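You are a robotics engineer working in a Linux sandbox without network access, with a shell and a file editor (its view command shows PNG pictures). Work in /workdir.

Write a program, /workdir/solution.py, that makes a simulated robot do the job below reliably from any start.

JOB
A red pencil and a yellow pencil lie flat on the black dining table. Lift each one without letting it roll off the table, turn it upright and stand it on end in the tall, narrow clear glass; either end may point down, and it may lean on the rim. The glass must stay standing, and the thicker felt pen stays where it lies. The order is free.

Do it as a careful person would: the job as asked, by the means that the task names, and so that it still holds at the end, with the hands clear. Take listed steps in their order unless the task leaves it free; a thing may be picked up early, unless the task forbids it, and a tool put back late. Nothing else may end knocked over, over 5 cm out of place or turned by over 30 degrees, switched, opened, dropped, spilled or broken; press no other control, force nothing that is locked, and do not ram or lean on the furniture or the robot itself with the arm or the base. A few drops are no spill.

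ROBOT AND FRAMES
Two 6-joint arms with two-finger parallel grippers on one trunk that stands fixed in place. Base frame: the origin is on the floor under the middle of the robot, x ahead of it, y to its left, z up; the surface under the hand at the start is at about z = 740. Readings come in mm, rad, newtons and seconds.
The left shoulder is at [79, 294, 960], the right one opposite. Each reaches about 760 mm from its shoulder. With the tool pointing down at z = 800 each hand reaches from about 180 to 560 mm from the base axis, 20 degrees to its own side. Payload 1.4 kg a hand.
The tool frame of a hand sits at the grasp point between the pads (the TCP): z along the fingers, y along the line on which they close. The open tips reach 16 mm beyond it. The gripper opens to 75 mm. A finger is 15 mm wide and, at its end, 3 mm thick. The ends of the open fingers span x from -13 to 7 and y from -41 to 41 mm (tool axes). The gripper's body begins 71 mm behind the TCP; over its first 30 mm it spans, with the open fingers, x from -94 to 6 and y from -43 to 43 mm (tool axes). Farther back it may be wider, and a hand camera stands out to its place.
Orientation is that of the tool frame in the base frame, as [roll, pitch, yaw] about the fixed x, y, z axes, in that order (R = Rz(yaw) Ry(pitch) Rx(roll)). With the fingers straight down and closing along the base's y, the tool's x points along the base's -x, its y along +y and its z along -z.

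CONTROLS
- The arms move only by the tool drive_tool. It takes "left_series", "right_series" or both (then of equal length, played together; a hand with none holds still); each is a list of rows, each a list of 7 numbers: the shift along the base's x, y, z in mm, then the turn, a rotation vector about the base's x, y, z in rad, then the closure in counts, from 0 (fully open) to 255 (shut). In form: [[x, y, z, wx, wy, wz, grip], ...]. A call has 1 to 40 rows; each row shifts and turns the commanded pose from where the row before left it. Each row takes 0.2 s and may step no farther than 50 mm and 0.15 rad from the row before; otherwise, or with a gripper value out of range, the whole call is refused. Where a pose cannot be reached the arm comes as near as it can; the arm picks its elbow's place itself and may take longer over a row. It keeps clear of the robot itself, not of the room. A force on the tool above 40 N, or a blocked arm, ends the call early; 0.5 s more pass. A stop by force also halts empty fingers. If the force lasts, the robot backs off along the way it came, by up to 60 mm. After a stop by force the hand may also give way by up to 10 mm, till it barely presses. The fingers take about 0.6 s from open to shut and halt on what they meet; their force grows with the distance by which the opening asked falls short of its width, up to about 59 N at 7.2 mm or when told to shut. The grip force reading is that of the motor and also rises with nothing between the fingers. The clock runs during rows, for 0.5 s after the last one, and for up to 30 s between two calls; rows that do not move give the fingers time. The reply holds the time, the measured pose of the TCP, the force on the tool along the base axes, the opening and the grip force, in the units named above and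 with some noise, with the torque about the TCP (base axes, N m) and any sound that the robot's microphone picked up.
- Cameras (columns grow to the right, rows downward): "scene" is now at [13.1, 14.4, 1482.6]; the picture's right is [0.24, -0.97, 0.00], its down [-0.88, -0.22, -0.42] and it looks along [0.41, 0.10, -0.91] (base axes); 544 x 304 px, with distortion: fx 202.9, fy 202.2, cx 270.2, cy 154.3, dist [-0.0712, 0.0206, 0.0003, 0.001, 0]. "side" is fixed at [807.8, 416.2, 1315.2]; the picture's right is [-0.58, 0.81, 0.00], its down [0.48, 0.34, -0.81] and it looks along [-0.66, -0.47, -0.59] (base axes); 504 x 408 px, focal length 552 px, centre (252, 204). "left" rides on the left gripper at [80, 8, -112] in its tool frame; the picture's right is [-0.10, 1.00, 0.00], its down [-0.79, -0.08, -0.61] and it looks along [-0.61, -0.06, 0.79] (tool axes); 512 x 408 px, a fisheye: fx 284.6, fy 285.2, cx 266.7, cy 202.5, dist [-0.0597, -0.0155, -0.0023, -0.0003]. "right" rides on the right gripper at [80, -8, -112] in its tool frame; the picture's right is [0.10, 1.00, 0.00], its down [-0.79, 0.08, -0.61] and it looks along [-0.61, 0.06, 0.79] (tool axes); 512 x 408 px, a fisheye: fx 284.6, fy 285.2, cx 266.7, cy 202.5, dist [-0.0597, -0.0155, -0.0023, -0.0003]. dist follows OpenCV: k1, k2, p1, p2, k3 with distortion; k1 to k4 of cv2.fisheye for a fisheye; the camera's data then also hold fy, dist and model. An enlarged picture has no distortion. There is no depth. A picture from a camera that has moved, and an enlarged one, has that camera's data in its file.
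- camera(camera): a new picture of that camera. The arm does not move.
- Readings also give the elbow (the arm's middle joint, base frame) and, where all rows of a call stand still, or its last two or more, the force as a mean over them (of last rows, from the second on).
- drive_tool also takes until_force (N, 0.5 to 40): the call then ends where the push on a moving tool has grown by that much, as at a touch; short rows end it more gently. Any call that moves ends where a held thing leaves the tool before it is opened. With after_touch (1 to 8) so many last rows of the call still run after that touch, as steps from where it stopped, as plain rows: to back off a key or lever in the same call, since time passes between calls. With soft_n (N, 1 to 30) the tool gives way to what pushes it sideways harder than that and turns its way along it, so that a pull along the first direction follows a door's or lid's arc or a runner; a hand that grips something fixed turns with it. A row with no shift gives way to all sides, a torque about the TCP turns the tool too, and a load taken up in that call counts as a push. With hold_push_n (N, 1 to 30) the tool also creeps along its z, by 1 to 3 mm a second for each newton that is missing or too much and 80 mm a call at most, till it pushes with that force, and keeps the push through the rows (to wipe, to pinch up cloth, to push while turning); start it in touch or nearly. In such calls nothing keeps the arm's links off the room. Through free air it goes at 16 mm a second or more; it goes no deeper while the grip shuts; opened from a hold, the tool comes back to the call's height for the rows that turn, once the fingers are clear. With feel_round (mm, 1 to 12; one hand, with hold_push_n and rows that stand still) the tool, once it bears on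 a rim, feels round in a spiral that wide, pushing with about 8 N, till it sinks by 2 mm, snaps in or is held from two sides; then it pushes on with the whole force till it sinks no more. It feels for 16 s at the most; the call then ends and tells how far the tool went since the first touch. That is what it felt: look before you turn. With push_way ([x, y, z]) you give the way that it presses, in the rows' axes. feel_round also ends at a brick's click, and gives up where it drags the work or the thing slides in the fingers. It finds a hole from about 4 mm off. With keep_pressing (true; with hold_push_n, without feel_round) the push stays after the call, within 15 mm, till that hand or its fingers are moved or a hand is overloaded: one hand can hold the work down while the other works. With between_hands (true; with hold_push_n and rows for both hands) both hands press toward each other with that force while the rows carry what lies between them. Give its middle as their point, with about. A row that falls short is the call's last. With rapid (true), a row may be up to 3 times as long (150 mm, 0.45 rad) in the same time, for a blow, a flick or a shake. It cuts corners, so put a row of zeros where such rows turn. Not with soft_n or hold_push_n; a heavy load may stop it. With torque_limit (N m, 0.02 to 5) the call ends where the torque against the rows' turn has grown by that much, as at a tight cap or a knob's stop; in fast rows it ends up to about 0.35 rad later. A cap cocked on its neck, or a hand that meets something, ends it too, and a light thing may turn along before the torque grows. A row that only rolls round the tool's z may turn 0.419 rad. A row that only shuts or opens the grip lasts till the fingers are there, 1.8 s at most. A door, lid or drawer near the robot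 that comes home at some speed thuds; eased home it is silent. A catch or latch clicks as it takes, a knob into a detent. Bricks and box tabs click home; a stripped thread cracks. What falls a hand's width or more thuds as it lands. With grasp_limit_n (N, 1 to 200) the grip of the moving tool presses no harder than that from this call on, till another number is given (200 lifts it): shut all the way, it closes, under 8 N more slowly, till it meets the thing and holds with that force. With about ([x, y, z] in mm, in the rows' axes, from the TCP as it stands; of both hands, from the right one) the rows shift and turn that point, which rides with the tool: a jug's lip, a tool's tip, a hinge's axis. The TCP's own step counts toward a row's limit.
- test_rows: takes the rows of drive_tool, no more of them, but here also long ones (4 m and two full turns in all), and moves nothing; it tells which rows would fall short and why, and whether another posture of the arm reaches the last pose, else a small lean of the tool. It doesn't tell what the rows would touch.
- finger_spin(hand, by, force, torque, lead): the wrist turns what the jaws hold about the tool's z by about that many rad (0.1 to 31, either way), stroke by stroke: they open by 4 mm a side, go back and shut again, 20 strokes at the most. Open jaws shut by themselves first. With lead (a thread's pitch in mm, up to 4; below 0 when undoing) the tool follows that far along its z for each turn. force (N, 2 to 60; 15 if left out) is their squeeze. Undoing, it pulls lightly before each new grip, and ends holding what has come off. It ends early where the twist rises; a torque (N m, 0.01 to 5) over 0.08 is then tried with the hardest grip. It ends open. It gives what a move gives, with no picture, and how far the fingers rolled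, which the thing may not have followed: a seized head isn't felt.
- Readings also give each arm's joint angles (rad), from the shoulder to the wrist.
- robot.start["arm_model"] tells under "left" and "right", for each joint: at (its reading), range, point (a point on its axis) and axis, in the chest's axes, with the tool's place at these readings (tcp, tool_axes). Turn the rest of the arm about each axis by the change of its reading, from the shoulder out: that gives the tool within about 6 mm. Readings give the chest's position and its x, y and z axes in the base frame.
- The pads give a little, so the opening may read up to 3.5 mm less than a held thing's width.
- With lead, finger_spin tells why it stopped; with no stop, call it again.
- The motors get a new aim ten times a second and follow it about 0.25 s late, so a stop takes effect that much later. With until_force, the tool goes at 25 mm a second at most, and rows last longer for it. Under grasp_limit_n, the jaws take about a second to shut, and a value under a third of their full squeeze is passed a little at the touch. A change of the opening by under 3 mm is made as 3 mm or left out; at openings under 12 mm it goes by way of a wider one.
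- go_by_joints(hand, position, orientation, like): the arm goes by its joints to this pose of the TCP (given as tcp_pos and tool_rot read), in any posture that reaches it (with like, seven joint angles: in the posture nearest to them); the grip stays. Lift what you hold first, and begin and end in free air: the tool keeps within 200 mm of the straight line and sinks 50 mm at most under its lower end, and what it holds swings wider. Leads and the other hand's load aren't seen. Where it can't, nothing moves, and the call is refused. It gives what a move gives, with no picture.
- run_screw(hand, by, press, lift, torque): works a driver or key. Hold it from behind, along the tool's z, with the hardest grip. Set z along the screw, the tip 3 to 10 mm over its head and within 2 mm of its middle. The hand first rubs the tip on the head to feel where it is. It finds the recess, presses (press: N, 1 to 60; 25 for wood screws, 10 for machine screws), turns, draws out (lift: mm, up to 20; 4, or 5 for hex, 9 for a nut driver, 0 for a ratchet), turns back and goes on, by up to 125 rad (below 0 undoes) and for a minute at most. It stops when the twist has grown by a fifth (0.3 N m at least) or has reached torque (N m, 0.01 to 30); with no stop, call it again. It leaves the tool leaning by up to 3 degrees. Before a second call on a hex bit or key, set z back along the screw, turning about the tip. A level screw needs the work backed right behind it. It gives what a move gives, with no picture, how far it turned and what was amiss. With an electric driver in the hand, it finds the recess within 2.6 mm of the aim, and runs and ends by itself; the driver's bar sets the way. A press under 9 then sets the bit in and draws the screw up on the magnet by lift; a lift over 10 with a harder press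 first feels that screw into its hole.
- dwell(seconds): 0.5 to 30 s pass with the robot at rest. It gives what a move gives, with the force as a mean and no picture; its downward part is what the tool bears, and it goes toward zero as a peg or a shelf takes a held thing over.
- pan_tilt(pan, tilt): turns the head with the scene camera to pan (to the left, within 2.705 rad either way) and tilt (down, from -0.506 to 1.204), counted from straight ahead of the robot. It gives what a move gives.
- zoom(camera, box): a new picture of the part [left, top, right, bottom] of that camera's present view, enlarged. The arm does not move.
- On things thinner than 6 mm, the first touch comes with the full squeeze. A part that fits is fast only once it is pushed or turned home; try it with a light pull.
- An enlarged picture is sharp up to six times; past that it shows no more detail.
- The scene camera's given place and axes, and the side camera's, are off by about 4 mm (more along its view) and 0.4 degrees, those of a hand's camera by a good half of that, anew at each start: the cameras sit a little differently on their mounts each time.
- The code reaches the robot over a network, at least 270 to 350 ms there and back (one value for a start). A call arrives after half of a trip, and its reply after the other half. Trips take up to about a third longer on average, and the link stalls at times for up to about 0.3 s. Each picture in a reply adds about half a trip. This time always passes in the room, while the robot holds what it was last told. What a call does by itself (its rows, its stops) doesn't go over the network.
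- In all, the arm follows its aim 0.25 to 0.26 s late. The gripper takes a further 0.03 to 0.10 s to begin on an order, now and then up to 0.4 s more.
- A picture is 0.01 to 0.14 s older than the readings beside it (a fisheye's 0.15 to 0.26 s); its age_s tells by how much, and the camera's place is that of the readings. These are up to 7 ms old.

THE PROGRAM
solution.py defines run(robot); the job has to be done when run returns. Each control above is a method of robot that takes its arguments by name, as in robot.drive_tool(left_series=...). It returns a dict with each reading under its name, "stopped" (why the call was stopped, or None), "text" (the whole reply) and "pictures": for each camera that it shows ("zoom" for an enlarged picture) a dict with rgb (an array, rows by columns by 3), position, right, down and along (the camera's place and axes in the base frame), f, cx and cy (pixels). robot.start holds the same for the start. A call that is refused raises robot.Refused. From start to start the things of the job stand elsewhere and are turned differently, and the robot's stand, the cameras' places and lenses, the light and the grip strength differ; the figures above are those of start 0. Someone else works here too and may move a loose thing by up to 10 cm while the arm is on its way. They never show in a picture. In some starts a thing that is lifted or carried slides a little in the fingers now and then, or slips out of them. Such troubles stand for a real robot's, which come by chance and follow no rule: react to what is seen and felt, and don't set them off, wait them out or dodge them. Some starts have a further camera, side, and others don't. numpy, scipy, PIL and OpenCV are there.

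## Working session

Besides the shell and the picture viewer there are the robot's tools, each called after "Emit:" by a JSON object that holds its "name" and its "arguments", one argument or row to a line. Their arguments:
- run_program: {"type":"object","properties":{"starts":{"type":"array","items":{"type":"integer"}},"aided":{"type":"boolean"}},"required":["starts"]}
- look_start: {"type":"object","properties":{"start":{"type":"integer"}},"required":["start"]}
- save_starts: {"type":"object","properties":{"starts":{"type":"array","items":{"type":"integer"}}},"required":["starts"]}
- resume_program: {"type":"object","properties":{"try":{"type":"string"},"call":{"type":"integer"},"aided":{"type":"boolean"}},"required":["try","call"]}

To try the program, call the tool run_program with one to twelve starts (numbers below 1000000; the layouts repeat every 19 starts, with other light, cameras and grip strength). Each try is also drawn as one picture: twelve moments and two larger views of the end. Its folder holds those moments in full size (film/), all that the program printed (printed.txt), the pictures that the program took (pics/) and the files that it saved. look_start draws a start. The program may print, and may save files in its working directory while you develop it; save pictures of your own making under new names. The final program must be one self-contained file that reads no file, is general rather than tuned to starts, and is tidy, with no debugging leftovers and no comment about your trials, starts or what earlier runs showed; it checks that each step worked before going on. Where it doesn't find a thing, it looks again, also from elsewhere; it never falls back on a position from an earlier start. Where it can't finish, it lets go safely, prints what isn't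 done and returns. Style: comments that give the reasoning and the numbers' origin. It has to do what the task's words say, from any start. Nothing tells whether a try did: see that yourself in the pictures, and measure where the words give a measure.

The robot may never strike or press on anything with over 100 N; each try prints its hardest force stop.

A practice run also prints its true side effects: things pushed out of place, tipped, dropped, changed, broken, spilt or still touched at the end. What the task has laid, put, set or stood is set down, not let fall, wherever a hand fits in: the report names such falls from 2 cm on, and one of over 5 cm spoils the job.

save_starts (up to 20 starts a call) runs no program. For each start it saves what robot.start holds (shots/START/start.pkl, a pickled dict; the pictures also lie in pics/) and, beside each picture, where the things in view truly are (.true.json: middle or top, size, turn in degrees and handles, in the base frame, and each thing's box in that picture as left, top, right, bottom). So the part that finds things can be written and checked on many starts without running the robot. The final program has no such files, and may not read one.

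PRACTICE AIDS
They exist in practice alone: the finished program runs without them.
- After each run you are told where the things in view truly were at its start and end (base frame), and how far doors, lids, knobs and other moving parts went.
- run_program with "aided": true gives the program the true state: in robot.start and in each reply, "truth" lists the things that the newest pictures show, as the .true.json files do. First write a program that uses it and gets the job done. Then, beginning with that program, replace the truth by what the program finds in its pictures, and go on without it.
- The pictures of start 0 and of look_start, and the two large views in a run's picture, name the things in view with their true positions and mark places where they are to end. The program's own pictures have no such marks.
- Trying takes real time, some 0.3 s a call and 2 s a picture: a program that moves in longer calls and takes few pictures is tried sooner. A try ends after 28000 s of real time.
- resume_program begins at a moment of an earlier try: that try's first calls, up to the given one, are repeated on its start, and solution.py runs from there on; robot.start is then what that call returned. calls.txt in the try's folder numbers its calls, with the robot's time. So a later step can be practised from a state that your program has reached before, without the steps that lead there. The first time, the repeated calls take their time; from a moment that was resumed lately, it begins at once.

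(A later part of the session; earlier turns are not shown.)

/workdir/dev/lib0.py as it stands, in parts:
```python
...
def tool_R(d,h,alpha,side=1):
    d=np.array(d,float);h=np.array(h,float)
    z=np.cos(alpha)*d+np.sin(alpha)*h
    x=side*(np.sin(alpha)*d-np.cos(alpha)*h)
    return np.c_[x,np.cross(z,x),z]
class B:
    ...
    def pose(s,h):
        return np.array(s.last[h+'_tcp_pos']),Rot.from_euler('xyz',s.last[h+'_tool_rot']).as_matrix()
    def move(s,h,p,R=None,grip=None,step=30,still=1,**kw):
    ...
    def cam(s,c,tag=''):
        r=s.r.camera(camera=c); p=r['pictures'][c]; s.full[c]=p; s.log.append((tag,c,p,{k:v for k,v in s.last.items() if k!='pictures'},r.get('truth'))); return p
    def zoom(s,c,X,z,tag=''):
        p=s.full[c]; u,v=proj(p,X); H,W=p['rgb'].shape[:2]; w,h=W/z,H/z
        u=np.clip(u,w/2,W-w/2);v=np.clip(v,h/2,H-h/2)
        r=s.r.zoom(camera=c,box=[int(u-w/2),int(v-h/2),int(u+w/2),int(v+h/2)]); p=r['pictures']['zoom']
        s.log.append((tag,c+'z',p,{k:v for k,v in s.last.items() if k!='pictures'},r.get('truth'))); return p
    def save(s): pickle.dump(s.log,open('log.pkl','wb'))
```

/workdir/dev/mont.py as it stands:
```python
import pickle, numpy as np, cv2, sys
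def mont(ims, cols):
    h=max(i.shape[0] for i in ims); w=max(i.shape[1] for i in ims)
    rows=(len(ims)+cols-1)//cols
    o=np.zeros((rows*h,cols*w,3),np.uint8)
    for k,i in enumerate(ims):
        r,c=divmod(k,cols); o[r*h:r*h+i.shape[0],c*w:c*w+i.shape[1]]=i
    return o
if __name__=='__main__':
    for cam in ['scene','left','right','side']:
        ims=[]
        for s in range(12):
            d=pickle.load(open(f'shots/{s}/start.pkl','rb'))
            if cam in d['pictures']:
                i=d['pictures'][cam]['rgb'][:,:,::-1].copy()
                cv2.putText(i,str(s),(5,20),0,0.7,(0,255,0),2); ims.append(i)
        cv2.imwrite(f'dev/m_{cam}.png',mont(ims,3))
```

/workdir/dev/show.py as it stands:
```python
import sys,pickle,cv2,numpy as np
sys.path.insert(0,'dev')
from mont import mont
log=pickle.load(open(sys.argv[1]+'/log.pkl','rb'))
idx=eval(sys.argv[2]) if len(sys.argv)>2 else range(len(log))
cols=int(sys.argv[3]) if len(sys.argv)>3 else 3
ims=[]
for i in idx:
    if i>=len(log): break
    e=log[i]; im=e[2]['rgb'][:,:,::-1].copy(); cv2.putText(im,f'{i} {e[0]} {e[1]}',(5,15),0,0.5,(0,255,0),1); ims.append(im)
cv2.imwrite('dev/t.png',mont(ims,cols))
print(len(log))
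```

View /workdir/dev/t.png

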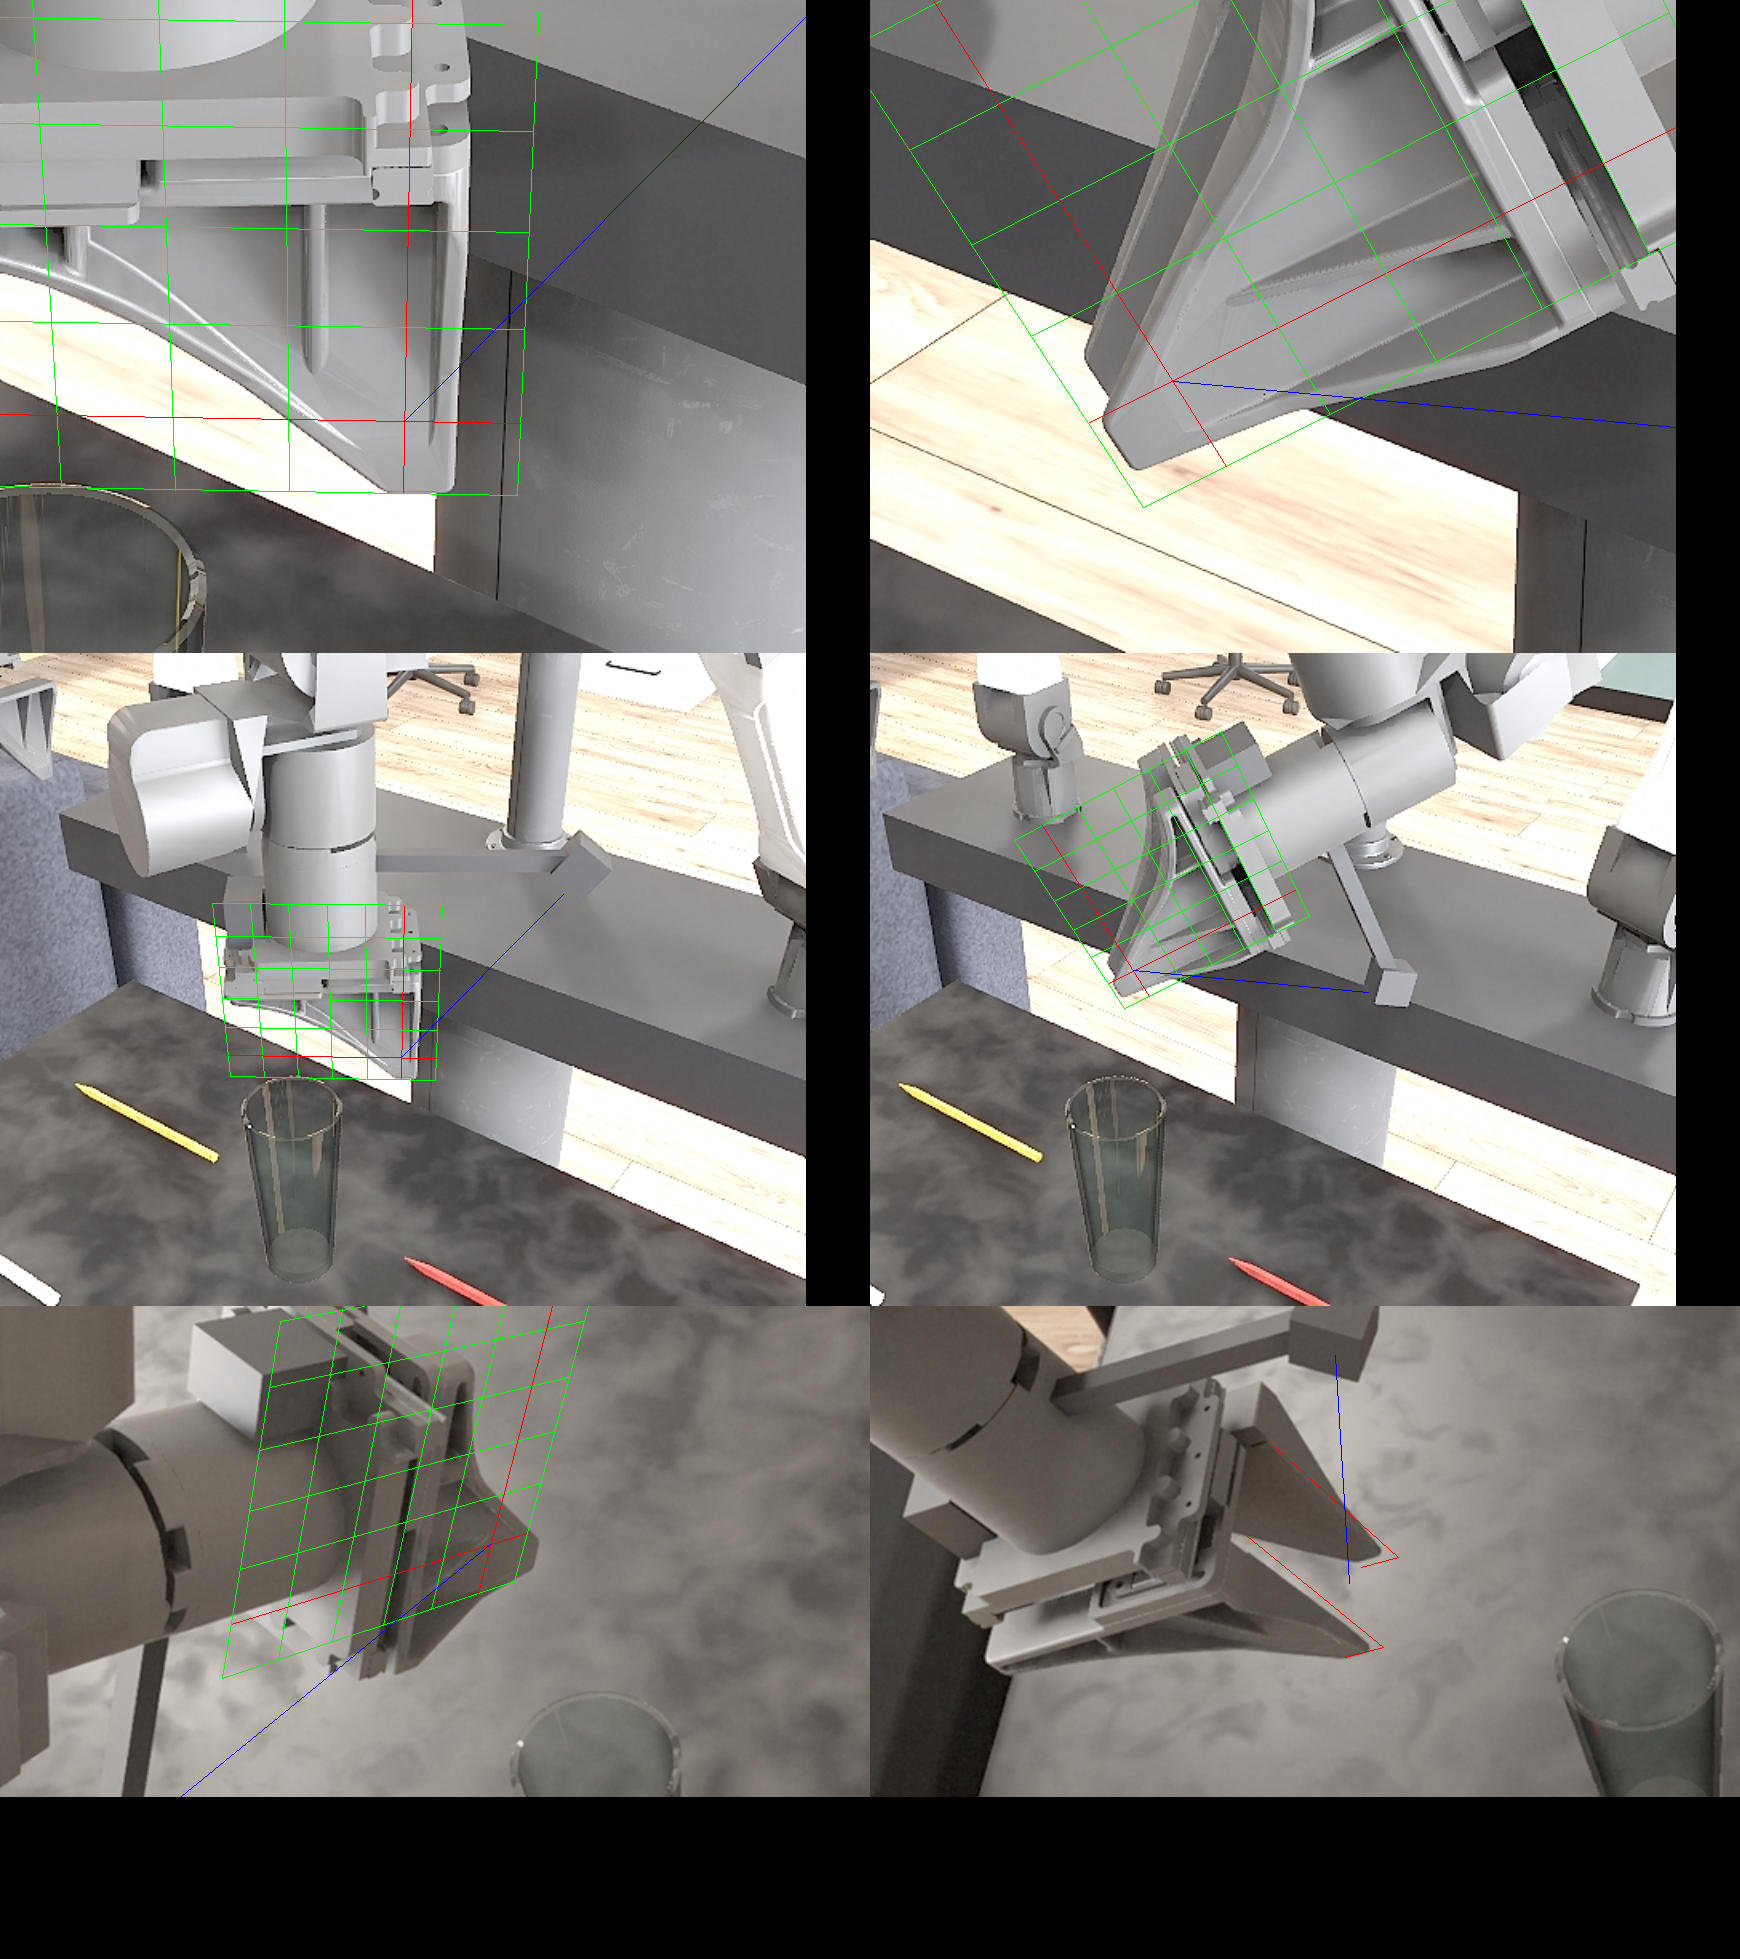

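```bash
cd /workdir; cat > dev/aid1.py <<'E'
def pens(tr): return [t for t in tr if t['name']=='coloured pencil']
def glass(tr): return np.array([t for t in tr if t['name']=='tall glass' and 'centre' in t][0]['centre'])
def run(robot):
    b=B(robot)
    try: go(robot,b)
    finally: b.save()
def go(robot,b):
    b.move('right',[300,-300,1000]); b.move('left',[300,300,1000])
    b.last=robot.pan_tilt(pan=0.0,tilt=1.0); b.cam('scene','survey')
    b.zoom('scene',[470,0,740],2,'survey'); tr=b.log[-1][4]
    G=glass(tr); b.zoom('scene',G,6,'glass')
    PP=sorted([np.array(t['centre']) for t in pens(tr)],key=lambda c:c[1])
    al=np.radians(75); DN=np.array([0,0,-1.]); UP=-DN
    for h,c,sg,g in (('right',PP[0],1,27),('left',PP[1],-1,15)):
        d=np.array([0,sg,0.]); R=tool_R(d,DN,al)
        gp=c-d*(80-g); gp[2]=743.5
        Gt=np.array([0,0,14.])
        tcp=gp-R@Gt
        b.move(h,tcp+UP*180,R,grip=170)
        b.move(h,tcp+UP*60); b.cam(h,'hover60'); b.zoom('scene',gp,3,'hover60')
        b.move(h,tcp+UP*20); b.cam(h,'hover20')
        e=b.pose(h)[0]-b.cmd[h][0]; e[2]=0; tcp=tcp-e
        for z in (10,6,3,0,-3,-6,-9):
            b.move(h,tcp+UP*z,still=2)
        b.cam(h,'down'); b.zoom('side',gp,6,'down')
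        b.move(h,b.cmd[h][0],grip=255,grasp_limit_n=25,still=5); print(pens(b.last['truth']))
        b.cam(h,'shut')
        b.move(h,tcp+UP*30,step=10); b.cam(h,'lift');b.zoom('scene',c,4,'lift'); print(pens(b.log[-1][4]))
        b.move(h,tcp+UP*200)
        az=np.radians(65)*sg; hh=np.array([np.cos(az),np.sin(az),0])
        R2=tool_R(DN,hh,al); ln=160-g
        top=np.array([G[0],G[1],881+25+ln])
        b.move(h,top-hh*70-R2@Gt,R2)
        def look(tag):
            b.zoom('scene',[G[0],G[1],(b.pose(h)[0][2]+790)/2],3,tag); tr=b.log[-1][4]
            p,Rm=b.pose(h)
            t=min(pens(tr),key=lambda t:np.linalg.norm(np.array(t['centre'])-p-(Rm@np.array([np.sin(al),0,np.cos(al)]))*60)); print(tag,t,'pred',p+Rm@Gt+(Rm@np.array([np.sin(al),0,np.cos(al)]))*(80-g),glass(tr))
            return t,glass(tr)
        look('beside'); b.cam(h,'beside')
        off=np.array([0,0,0]) if h=='right' else np.array([0,10,0])
        b.move(h,top+off-R2@Gt); t,G=look('above'); b.zoom('scene',[G[0],G[1],900],6,'above')
        e=(G+off-np.array(t['centre'])); e[2]=0
        b.move(h,b.cmd[h][0]+e*0.7); t,G=look('above2')
        b.move(h,b.cmd[h][0]+DN*80,step=15); t,G=look('half'); b.zoom('scene',[G[0],G[1],860],6,'half')
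        b.move(h,b.cmd[h][0]+DN*(t['centre'][2]-80-749-4),step=10); t,G=look('low'); b.zoom('scene',[G[0],G[1],840],6,'low'); b.zoom('side',[G[0],G[1],840],2.5,'low');b.cam(h,'low')
        b.move(h,b.cmd[h][0],grip=190,still=4);look('open')
        b.move(h,b.cmd[h][0]-hh*60+UP*50,step=10)
        b.move(h,[300,-sg*300,1000],tool_R([-1,0,0],DN,np.pi/2))
        b.zoom('scene',G,6,'after'); print(pens(b.log[-1][4]))
E
cat dev/lib0.py dev/aid1.py > solution.py
```

```text
(no output)
```

Emit:
{"name": "run_program", "arguments": {
  "starts": [0],
  "aided": true
}}

```text
start 0: the program ran to its end; ended at 119 s after 90 calls; force stops 0; side effects: none; picture: runs/004_start0/film.png
truly, at the start (base frame, mm): coloured pencil middle [370.0, 215.0, 744.0], turned -90.0 degrees; tall glass top [411.0, 73.0, 749.0], turned 2.0 degrees; coloured pencil middle [370.0, -125.0, 744.0], turned -90.0 degrees; tall glass middle [411.0, 73.0, 810.0], turned 2.0 degrees; felt pen middle [540.0, -105.0, 746.0], turned -90.0 degrees; backpack middle [500.0, 439.0, 622.0]
truly, at the end (base frame, mm): coloured pencil middle [423.0, 70.0, 827.0], turned 133.0 degrees; tall glass top [411.0, 73.0, 749.0], turned 3.0 degrees; coloured pencil middle [404.0, 63.0, 828.0], turned -137.0 degrees; tall glass middle [411.0, 73.0, 810.0], turned 3.0 degrees; felt pen middle [540.0, -105.0, 746.0], turned -90.0 degrees
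 [-1.1  -0.35 -5.02] [-0.53  0.7  -0.03] None F [-0.4, 0.4, -1.8] w 6.6 48.2 t 91.2
move left [ 375.7   148.7  1054.62] err [-1.3   0.3  -2.52] [0.27 0.63 0.48] None F [-3.5, 0.6, -1.6] w 6.6 48.1 t 97.0
beside {'name': 'coloured pencil', 'centre': [373.0, 139.0, 980.0], 'size': [160.0, 8.0, 7.0], 'yaw': 165.0, 'tilt': 87, 'foot_top_z': [900.0, 1060.0]} pred [379.46 137.11 983.36] [411.  73. 810.]
move left [ 405.28   95.26 1054.62] err [-3.88  1.54 -3.02] [ 0.35  0.6  -0.1 ] None F [-2.6, 1.4, -1.5] w 6.6 48.1 t 99.5
above {'name': 'coloured pencil', 'centre': [400.0, 87.0, 980.0], 'size': [160.0, 8.0, 7.0], 'yaw': 164.0, 'tilt': 87, 'foot_top_z': [900.0, 1060.0]} pred [406.38  84.95 982.85] [411.  73. 810.]
move left [ 412.98   92.46 1054.62] err [-3.98  1.74 -2.42] [ 0.41  0.59 -0.22] None F [-2.8, 2.4, -1.6] w 6.6 47.9 t 101.6
above2 {'name': 'coloured pencil', 'centre': [408.0, 84.0, 980.0], 'size': [160.0, 8.0, 7.0], 'yaw': 164.0, 'tilt': 87, 'foot_top_z': [900.0, 1060.0]} pred [413.96  82.42 983.43] [411.  73. 810.]
move left [412.98  92.46 974.62] err [ 0.32 -0.36  4.98] [ 0.09 -0.47 -0.15] None F [0.0, -0.1, 1.4] w 6.6 47.8 t 104.3
half {'name': 'coloured pencil', 'centre': [413.0, 82.0, 908.0], 'size': [160.0, 8.0, 7.0], 'yaw': 162.0, 'tilt': 88, 'foot_top_z': [828.0, 988.0]} pred [419.55  79.93 911.01] [411.  73. 810.]
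move left [412.98  92.46 899.62] err [ 0.72 -0.66  3.98] [ 0.07 -0.45 -0.15] None F [0.0, 0.7, 1.9] w 6.6 47.8 t 107.8
low {'name': 'coloured pencil', 'centre': [414.0, 82.0, 833.0], 'size': [160.0, 8.0, 7.0], 'yaw': 162.0, 'tilt': 88, 'foot_top_z': [753.0, 913.0]} pred [419.92  79.62 835.01] [411.  73. 810.]
move left [412.98  92.46 899.62] err [ 0.52 -0.66  3.78] [ 0.06 -0.41 -0.25] None F [0.0, 0.7, 2.6] w 19.5 0.0 t 111.7
open {'name': 'coloured pencil', 'centre': [423.0, 70.0, 827.0], 'size': [160.0, 8.0, 7.0], 'yaw': 133.0, 'tilt': 77, 'foot_top_z': [748.0, 906.0]} pred [419.65  79.58 834.81] [411.  73. 810.]
move left [387.63 146.83 949.62] err [-0.73 -1.73 -1.02] [0.14 0.36 0.11] None F [1.9, -1.6, -1.3] w 19.5 0.1 t 114.8
move left [ 300.  300. 1000.] err [-3.  -2.2  0.3] [-0.38 -0.17 -0.78] None F [-2.4, -0.1, -1.0] w 19.5 0.0 t 118.6
[{'name': 'coloured pencil', 'centre': [423.0, 70.0, 827.0], 'size': [160.0, 8.0, 7.0], 'yaw': 133.0, 'tilt': 77, 'foot_top_z': [748.0, 906.0]}, {'name': 'coloured pencil', 'centre': [404.0, 63.0, 828.0], 'size': [160.0, 8.0, 7.0], 'yaw': -137.0, 'tilt': 103, 'foot_top_z': [749.0, 907.0]}]
```

```bash
cd /workdir; sed -e "s/'name': 'coloured pencil', //g; s/'size': \[160.0, 8.0, 7.0\], //g" runs/004_start0/printed.txt | head -60; python3 dev/show.py runs/004_start0 "range(3,22)" 4
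```

```text
move right [ 300. -300. 1000.] err [-0.3 -1.6 -4.5] [-0.53  0.4  -0.17] None F [1.9, 1.0, -0.3] w 74.9 0.1 t 2.7
move left [ 300.  300. 1000.] err [-1.2 -0.1 -4. ] [0.17 0.92 0.12] None F [-0.8, 0.3, -1.9] w 74.9 0.1 t 4.7
move right [ 370.   -181.62  937.02] err [ 0.2  -1.98 -2.82] [-0.39  0.37 -0.01] None F [3.4, 0.3, 0.5] w 25.0 0.0 t 11.3
move right [ 370.   -181.62  817.02] err [ 3.3  -0.98  2.78] [-0.27 -0.7  -0.12] None F [0.1, -0.7, 2.2] w 25.0 0.0 t 13.2
move right [ 370.   -181.62  777.02] err [ 3.1  -1.08  2.58] [-0.27 -0.7  -0.12] None F [-0.5, -0.6, 1.6] w 25.0 0.0 t 15.6
move right [ 366.9  -180.55  767.02] err [ 2.4  -1.65  2.78] [-0.27 -0.59 -0.09] None F [-0.6, -0.1, 2.1] w 25.0 0.1 t 17.4
move right [ 366.9  -180.55  763.02] err [ 2.4  -2.15  3.08] [-0.27 -0.59 -0.09] None F [0.6, 0.6, 1.5] w 25.0 0.1 t 18.9
move right [ 366.9  -180.55  760.02] err [ 2.3  -1.85  2.58] [-0.27 -0.59 -0.09] None F [1.2, -0.9, 2.5] w 25.0 0.0 t 20.3
move right [ 366.9  -180.55  757.02] err [ 2.1  -1.75  2.58] [-0.27 -0.59 -0.09] None F [-0.2, -1.5, 1.0] w 25.0 0.0 t 21.7
move right [ 366.9  -180.55  754.02] err [ 2.   -1.45  3.48] [-0.27 -0.59 -0.09] None F [0.0, 0.1, 2.2] w 25.0 0.1 t 23.2
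move right [ 366.9  -180.55  751.02] err [ 1.6  -1.65  3.88] [-0.27 -0.59 -0.09] None F [-0.2, -1.4, 2.5] w 25.0 0.1 t 24.6
move right [ 366.9  -180.55  748.02] err [ 1.7  -1.75  6.68] [-0.27 -0.59 -0.09] None F [-0.6, -1.0, 5.4] w 25.0 0.1 t 26.0
move right [ 366.9  -180.55  748.02] err [-1.2  -0.45  6.08] [ 0.36  0.09 -0.08] None F [-2.0, -0.3, 4.0] w 6.6 50.7 t 29.9
[{'centre': [370.0, 215.0, 744.0], 'yaw': -90.0, 'tilt': 0, 'foot_top_z': [740.0, 747.0]}, {'centre': [365.0, -124.0, 744.0], 'yaw': -89.0, 'tilt': 1, 'foot_top_z': [740.0, 748.0]}]
move right [ 366.9  -180.55  787.02] err [-2.7  -0.05 -3.22] [ 0.3   0.75 -0.01] None F [0.6, -0.9, -2.0] w 6.6 51.1 t 32.3
[{'centre': [370.0, 215.0, 744.0], 'yaw': -90.0, 'tilt': 0, 'foot_top_z': [740.0, 747.0]}, {'centre': [363.0, -123.0, 773.0], 'yaw': -89.0, 'tilt': 1, 'foot_top_z': [769.0, 777.0]}]
move right [ 366.9  -180.55  957.02] err [-0.8  -0.45 -5.82] [ 0.3   0.97 -0.01] None F [0.0, -0.3, -1.8] w 6.6 51.1 t 35.4
move right [ 375.7    -2.7  1042.62] err [-2.1  -2.5  -3.42] [-0.51  0.78 -0.48] None F [-2.2, -2.6, -1.2] w 6.6 50.1 t 41.2
beside {'centre': [378.0, 6.0, 983.0], 'yaw': -167.0, 'tilt': 91, 'foot_top_z': [903.0, 1064.0]} pred [378.64   6.51 982.4 ] [411.  73. 810.]
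move right [ 405.28   60.74 1042.62] err [-0.68 -3.24 -1.72] [-0.51  0.26  0.1 ] None F [-5.5, -4.0, -2.5] w 6.6 50.3 t 43.9
above {'centre': [409.0, 70.0, 984.0], 'yaw': -173.0, 'tilt': 91, 'foot_top_z': [904.0, 1064.0]} pred [410.03  69.26 984.14] [411.  73. 810.]
move right [ 406.68   62.84 1042.62] err [-1.08 -3.84 -2.02] [-0.61  0.31  0.04] None F [-2.9, -2.5, -0.2] w 6.6 50.1 t 46.0
above2 {'centre': [411.0, 71.0, 984.0], 'yaw': -173.0, 'tilt': 91, 'foot_top_z': [903.0, 1064.0]} pred [411.    70.65 983.82] [411.  73. 810.]
move right [406.68  62.84 962.62] err [1.12 0.06 5.48] [ 0.02 -0.52  0.03] None F [1.4, -0.4, 1.5] w 6.6 51.0 t 48.6
half {'centre': [414.0, 74.0, 911.0], 'yaw': -165.0, 'tilt': 92, 'foot_top_z': [831.0, 992.0]} pred [414.02  75.18 911.53] [411.  73. 810.]
move right [406.68  62.84 884.62] err [1.52 0.36 5.28] [ 0.06 -0.57  0.04] None F [0.4, 0.2, 2.6] w 6.6 50.7 t 52.2
low {'centre': [415.0, 75.0, 833.0], 'yaw': -165.0, 'tilt': 92, 'foot_top_z': [753.0, 913.0]} pred [414.47  75.52 833.35] [411.  73. 810.]
move right [406.68  62.84 884.62] err [1.32 0.36 5.08] [ 0.1  -0.47 -0.09] None F [-1.0, -1.1, 1.5] w 19.5 0.1 t 56.2
open {'centre': [410.0, 74.0, 829.0], 'yaw': -169.0, 'tilt': 93, 'foot_top_z': [749.0, 909.0]} pred [414.2   75.55 833.15] [411.  73. 810.]
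move right [381.33   8.47 934.62] err [ 1.87  1.53 -1.02] [ 0.27 -0.1  -0.13] None F [2.5, 2.6, -1.3] w 19.5 0.1 t 59.3
move right [ 300. -300. 1000.] err [-1.3  1.9  0.8] [0.32 0.   0.49] None F [0.4, 0.8, 1.0] w 19.5 0.1 t 63.1
[{'centre': [370.0, 215.0, 744.0], 'yaw': -90.0, 'tilt': 0, 'foot_top_z': [740.0, 747.0]}, {'centre': [404.0, 63.0, 828.0], 'yaw': -138.0, 'tilt': 103, 'foot_top_z': [749.0, 907.0]}]
move left [370.   283.62 937.02] err [-0.8  -0.82  0.18] [ 0.22  0.03 -0.54] None F [1.2, -0.1, 0.5] w 25.0 0.1 t 67.4
move left [370.   283.62 817.02] err [1.6  0.58 2.58] [ 0.39 -0.59 -0.43] None F [-3.8, -2.0, 2.4] w 25.0 0.2 t 69.2
move left [370.   283.62 777.02] err [2.2  0.78 2.28] [ 0.39 -0.59 -0.43] None F [-0.5, -0.8, 2.2] w 25.0 0.0 t 71.6
move left [367.8  282.85 767.02] err [1.6  0.75 2.28] [ 0.33 -0.48 -0.46] None F [-0.5, 0.2, 1.5] w 25.0 0.0 t 73.4
move left [367.8  282.85 763.02] err [2.   1.15 2.48] [ 0.39 -0.48 -0.46] None F [-0.5, -0.5, 2.7] w 25.0 0.1 t 74.9
move left [367.8  282.85 760.02] err [1.5  0.75 2.68] [ 0.39 -0.48 -0.34] None F [0.1, 0.2, 2.1] w 25.0 0.1 t 76.3
move left [367.8  282.85 757.02] err [1.2  0.85 2.28] [ 0.27 -0.37 -0.37] None F [-0.2, -0.7, 2.8] w 25.0 0.0 t 77.7
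move left [367.8  282.85 754.02] err [1.7  1.15 4.08] [ 0.27 -0.48 -0.34] None F [-1.0, -0.4, 3.5] w 25.0 0.4 t 79.2
move left [367.8  282.85 751.02] err [1.8  0.65 6.88] [ 0.27 -0.48 -0.46] None F [-3.2, -0.3, 7.0] w 25.0 0.7 t 80.6
move left [367.8  282.85 748.02] err [1.6  0.15 9.88] [-0.13 -0.47 -0.4 ] None F [-4.1, 0.2, 8.3] w 25.4 0.8 t 82.0
move left [367.8  282.85 748.02] err [ 1.9  -0.25  9.88] [-0.59 -0.36 -0.08] None F [-3.2, 0.5, 8.0] w 6.6 48.3 t 85.8
[{'centre': [375.0, 214.0, 745.0], 'yaw': -87.0, 'tilt': 1, 'foot_top_z': [740.0, 749.0]}, {'centre': [404.0, 63.0, 828.0], 'yaw': -138.0, 'tilt': 103, 'foot_top_z': [749.0, 907.0]}]
move left [367.8  282.85 787.02] err [-3.5  -1.35 -3.52] [-0.64  0.75 -0.1 ] None F [0.4, 0.8, -2.2] w 6.6 48.0 t 88.0
[{'centre': [369.0, 213.0, 769.0], 'yaw': -87.0, 'tilt': 1, 'foot_top_z': [765.0, 774.0]}, {'centre': [404.0, 63.0, 828.0], 'yaw': -138.0, 'tilt': 103, 'foot_top_z': [749.0, 907.0]}]
move left [367.8  282.85 957.02] err [-1.1  -0.35 -5.02] [-0.53  0.7  -0.03] None F [-0.4, 0.4, -1.8] w 6.6 48.2 t 91.2
move left [ 375.7   148.7  1054.62] err [-1.3   0.3  -2.52] [0.27 0.63 0.48] None F [-3.5, 0.6, -1.6] w 6.6 48.1 t 97.0
beside {'centre': [373.0, 139.0, 980.0], 'yaw': 165.0, 'tilt': 87, 'foot_top_z': [900.0, 1060.0]} pred [379.46 137.11 983.36] [411.  73. 810.]
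move left [ 405.28   95.26 1054.62] err [-3.88  1.54 -3.02] [ 0.35  0.6  -0.1 ] None F [-2.6, 1.4, -1.5] w 6.6 48.1 t 99.5
above {'centre': [400.0, 87.0, 980.0], 'yaw': 164.0, 'tilt': 87, 'foot_top_z': [900.0, 1060.0]} pred [406.38  84.95 982.85] [411.  73. 810.]
move left [ 412.98   92.46 1054.62] err [-3.98  1.74 -2.42] [ 0.41  0.59 -0.22] None F [-2.8, 2.4, -1.6] w 6.6 47.9 t 101.6
above2 {'centre': [408.0, 84.0, 980.0], 'yaw': 164.0, 'tilt': 87, 'foot_top_z': [900.0, 1060.0]} pred [413.96  82.42 983.43] [411.  73. 810.]
move left [412.98  92.46 974.62] err [ 0.32 -0.36  4.98] [ 0.09 -0.47 -0.15] None F [0.0, -0.1, 1.4] w 6.6 47.8 t 104.3
half {'centre': [413.0, 82.0, 908.0], 'yaw': 162.0, 'tilt': 88, 'foot_top_z': [828.0, 988.0]} pred [419.55  79.93 911.01] [411.  73. 810.]
move left [412.98  92.46 899.62] err [ 0.72 -0.66  3.98] [ 0.07 -0.45 -0.15] None F [0.0, 0.7, 1.9] w 6.6 47.8 t 107.8
low {'centre': [414.0, 82.0, 833.0], 'yaw': 162.0, 'tilt': 88, 'foot_top_z': [753.0, 913.0]} pred [419.92  79.62 835.01] [411.  73. 810.]
move left [412.98  92.46 899.62] err [ 0.52 -0.66  3.78] [ 0.06 -0.41 -0.25] None F [0.0, 0.7, 2.6] w 19.5 0.0 t 111.7
open {'centre': [423.0, 70.0, 827.0], 'yaw': 133.0, 'tilt': 77, 'foot_top_z': [748.0, 906.0]} pred [419.65  79.58 834.81] [411.  73. 810.]
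move left [387.63 146.83 949.62] err [-0.73 -1.73 -1.02] [0.14 0.36 0.11] None F [1.9, -1.6, -1.3] w 19.5 0.1 t 114.8
45
```

View /workdir/dev/t.png

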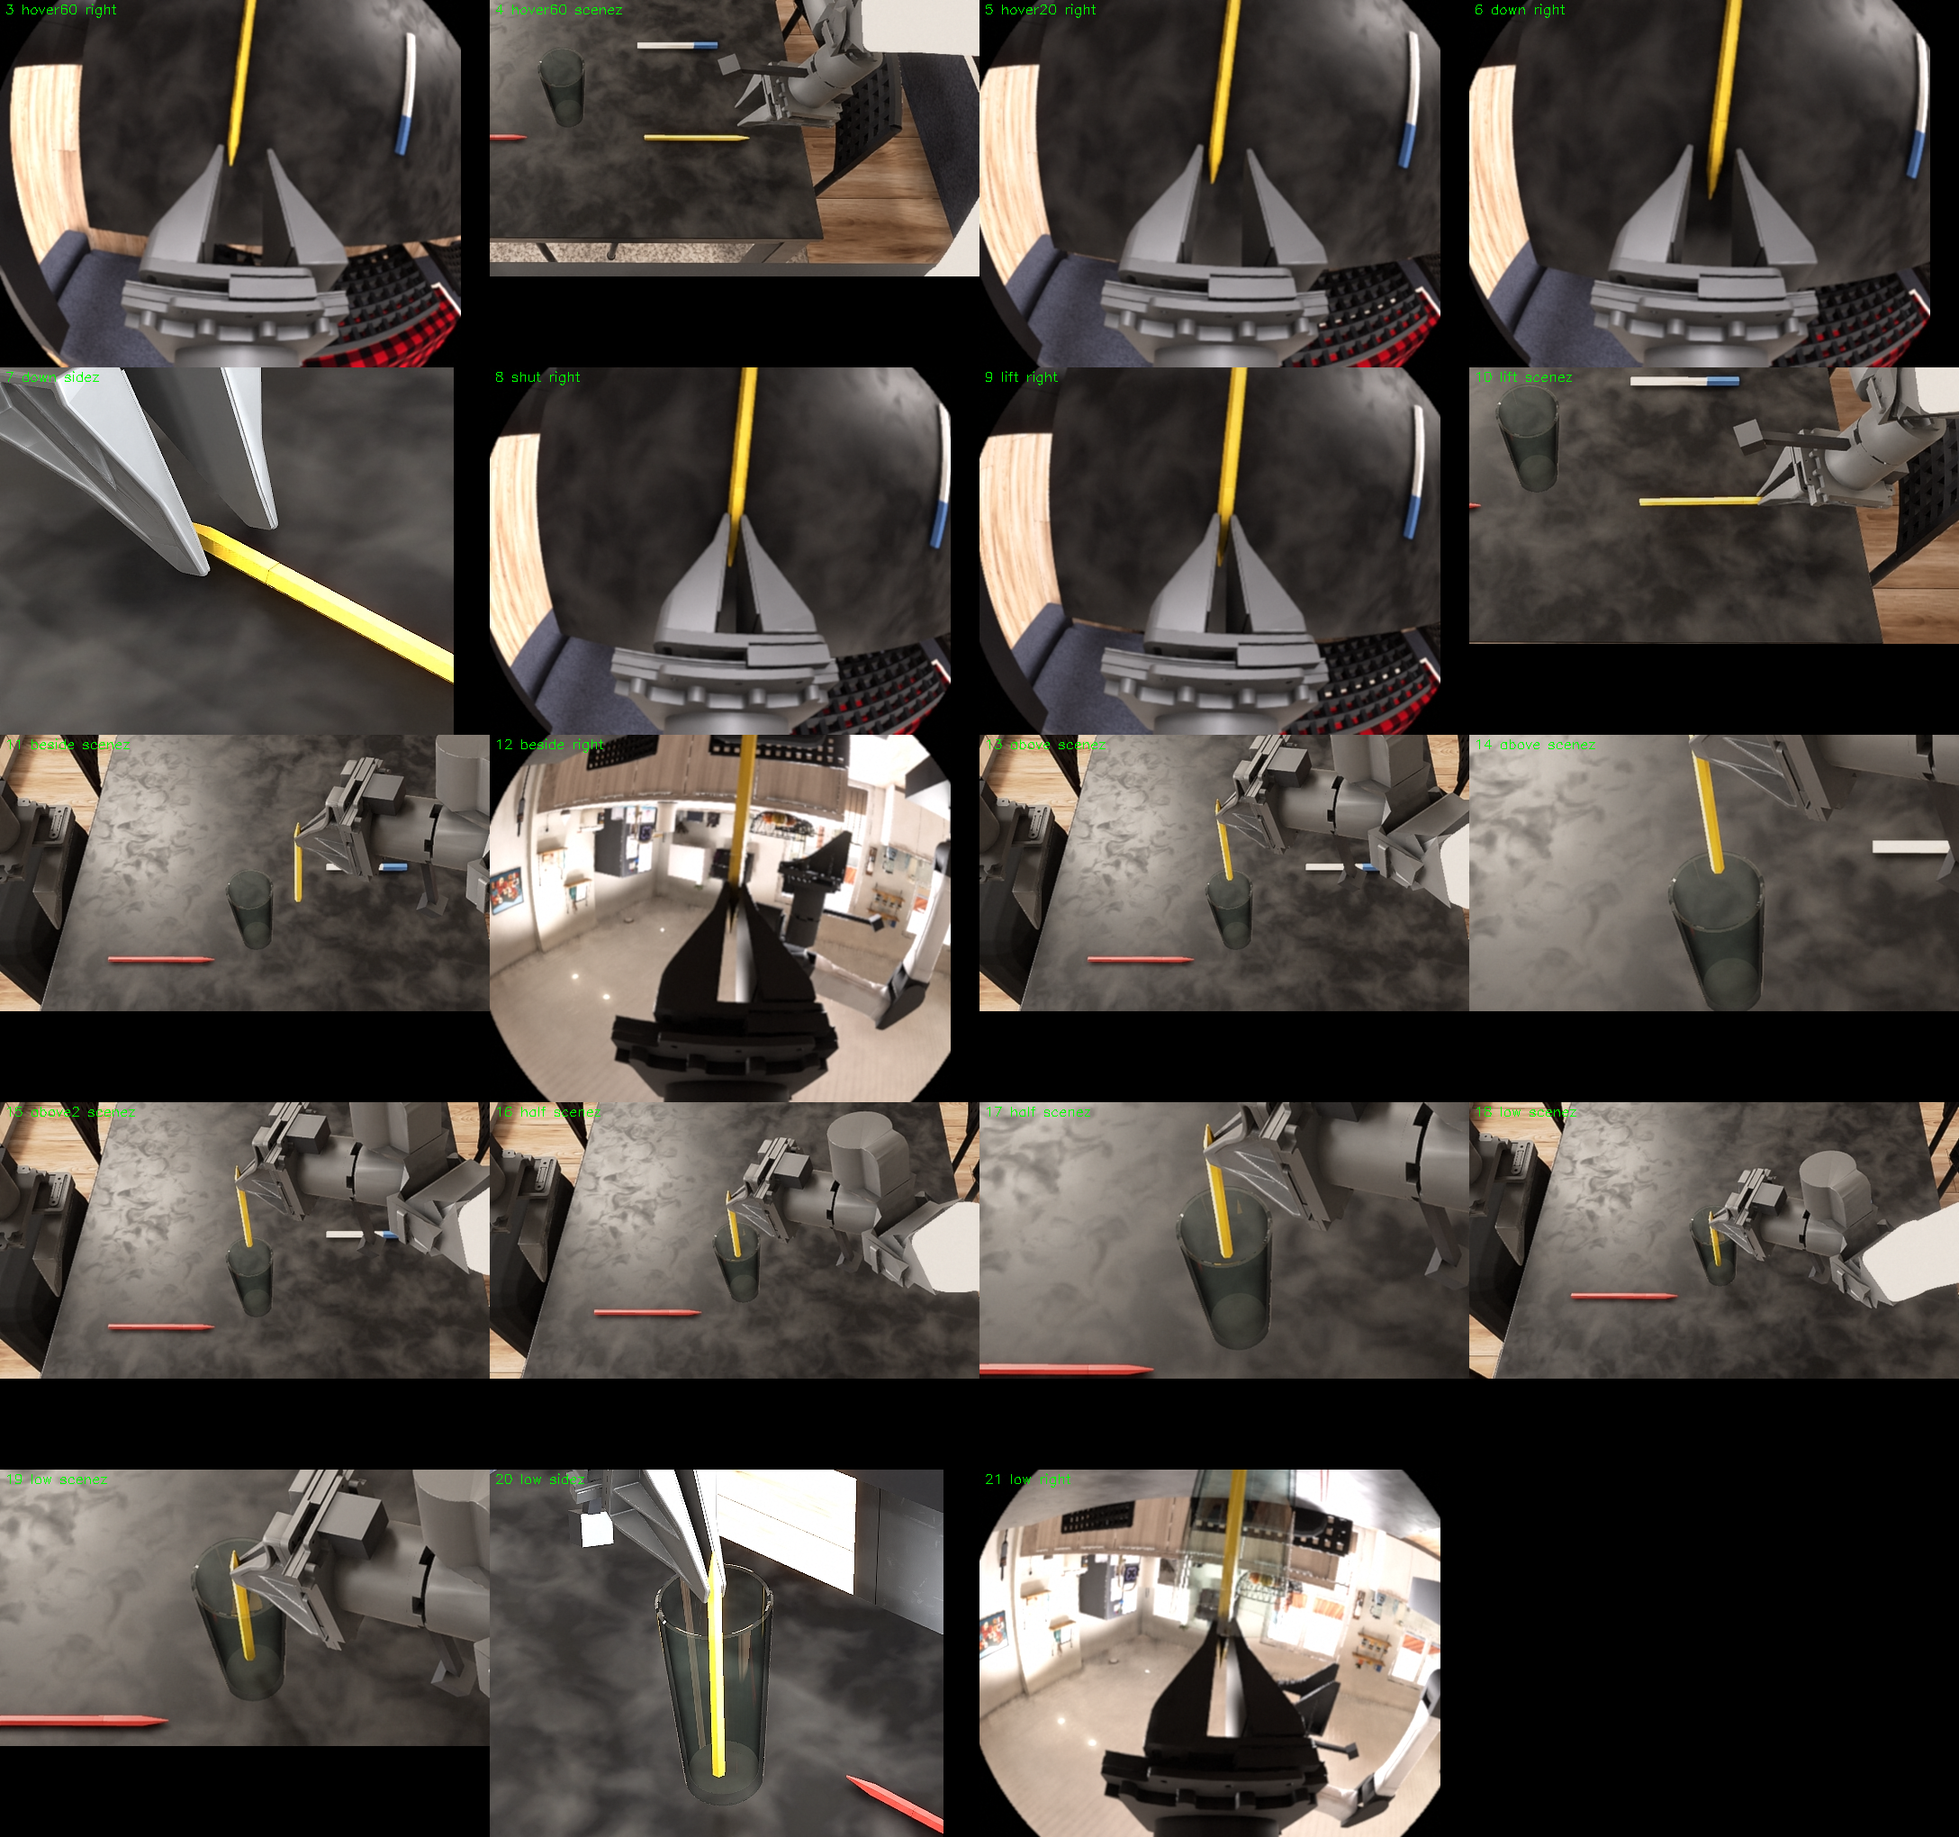

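```bash
cd /workdir; python3 dev/show.py runs/004_start0 "[23,24,26,28,29,30,32,33,35,38,40,41,42,43,44]" 4
```

```text
45
```

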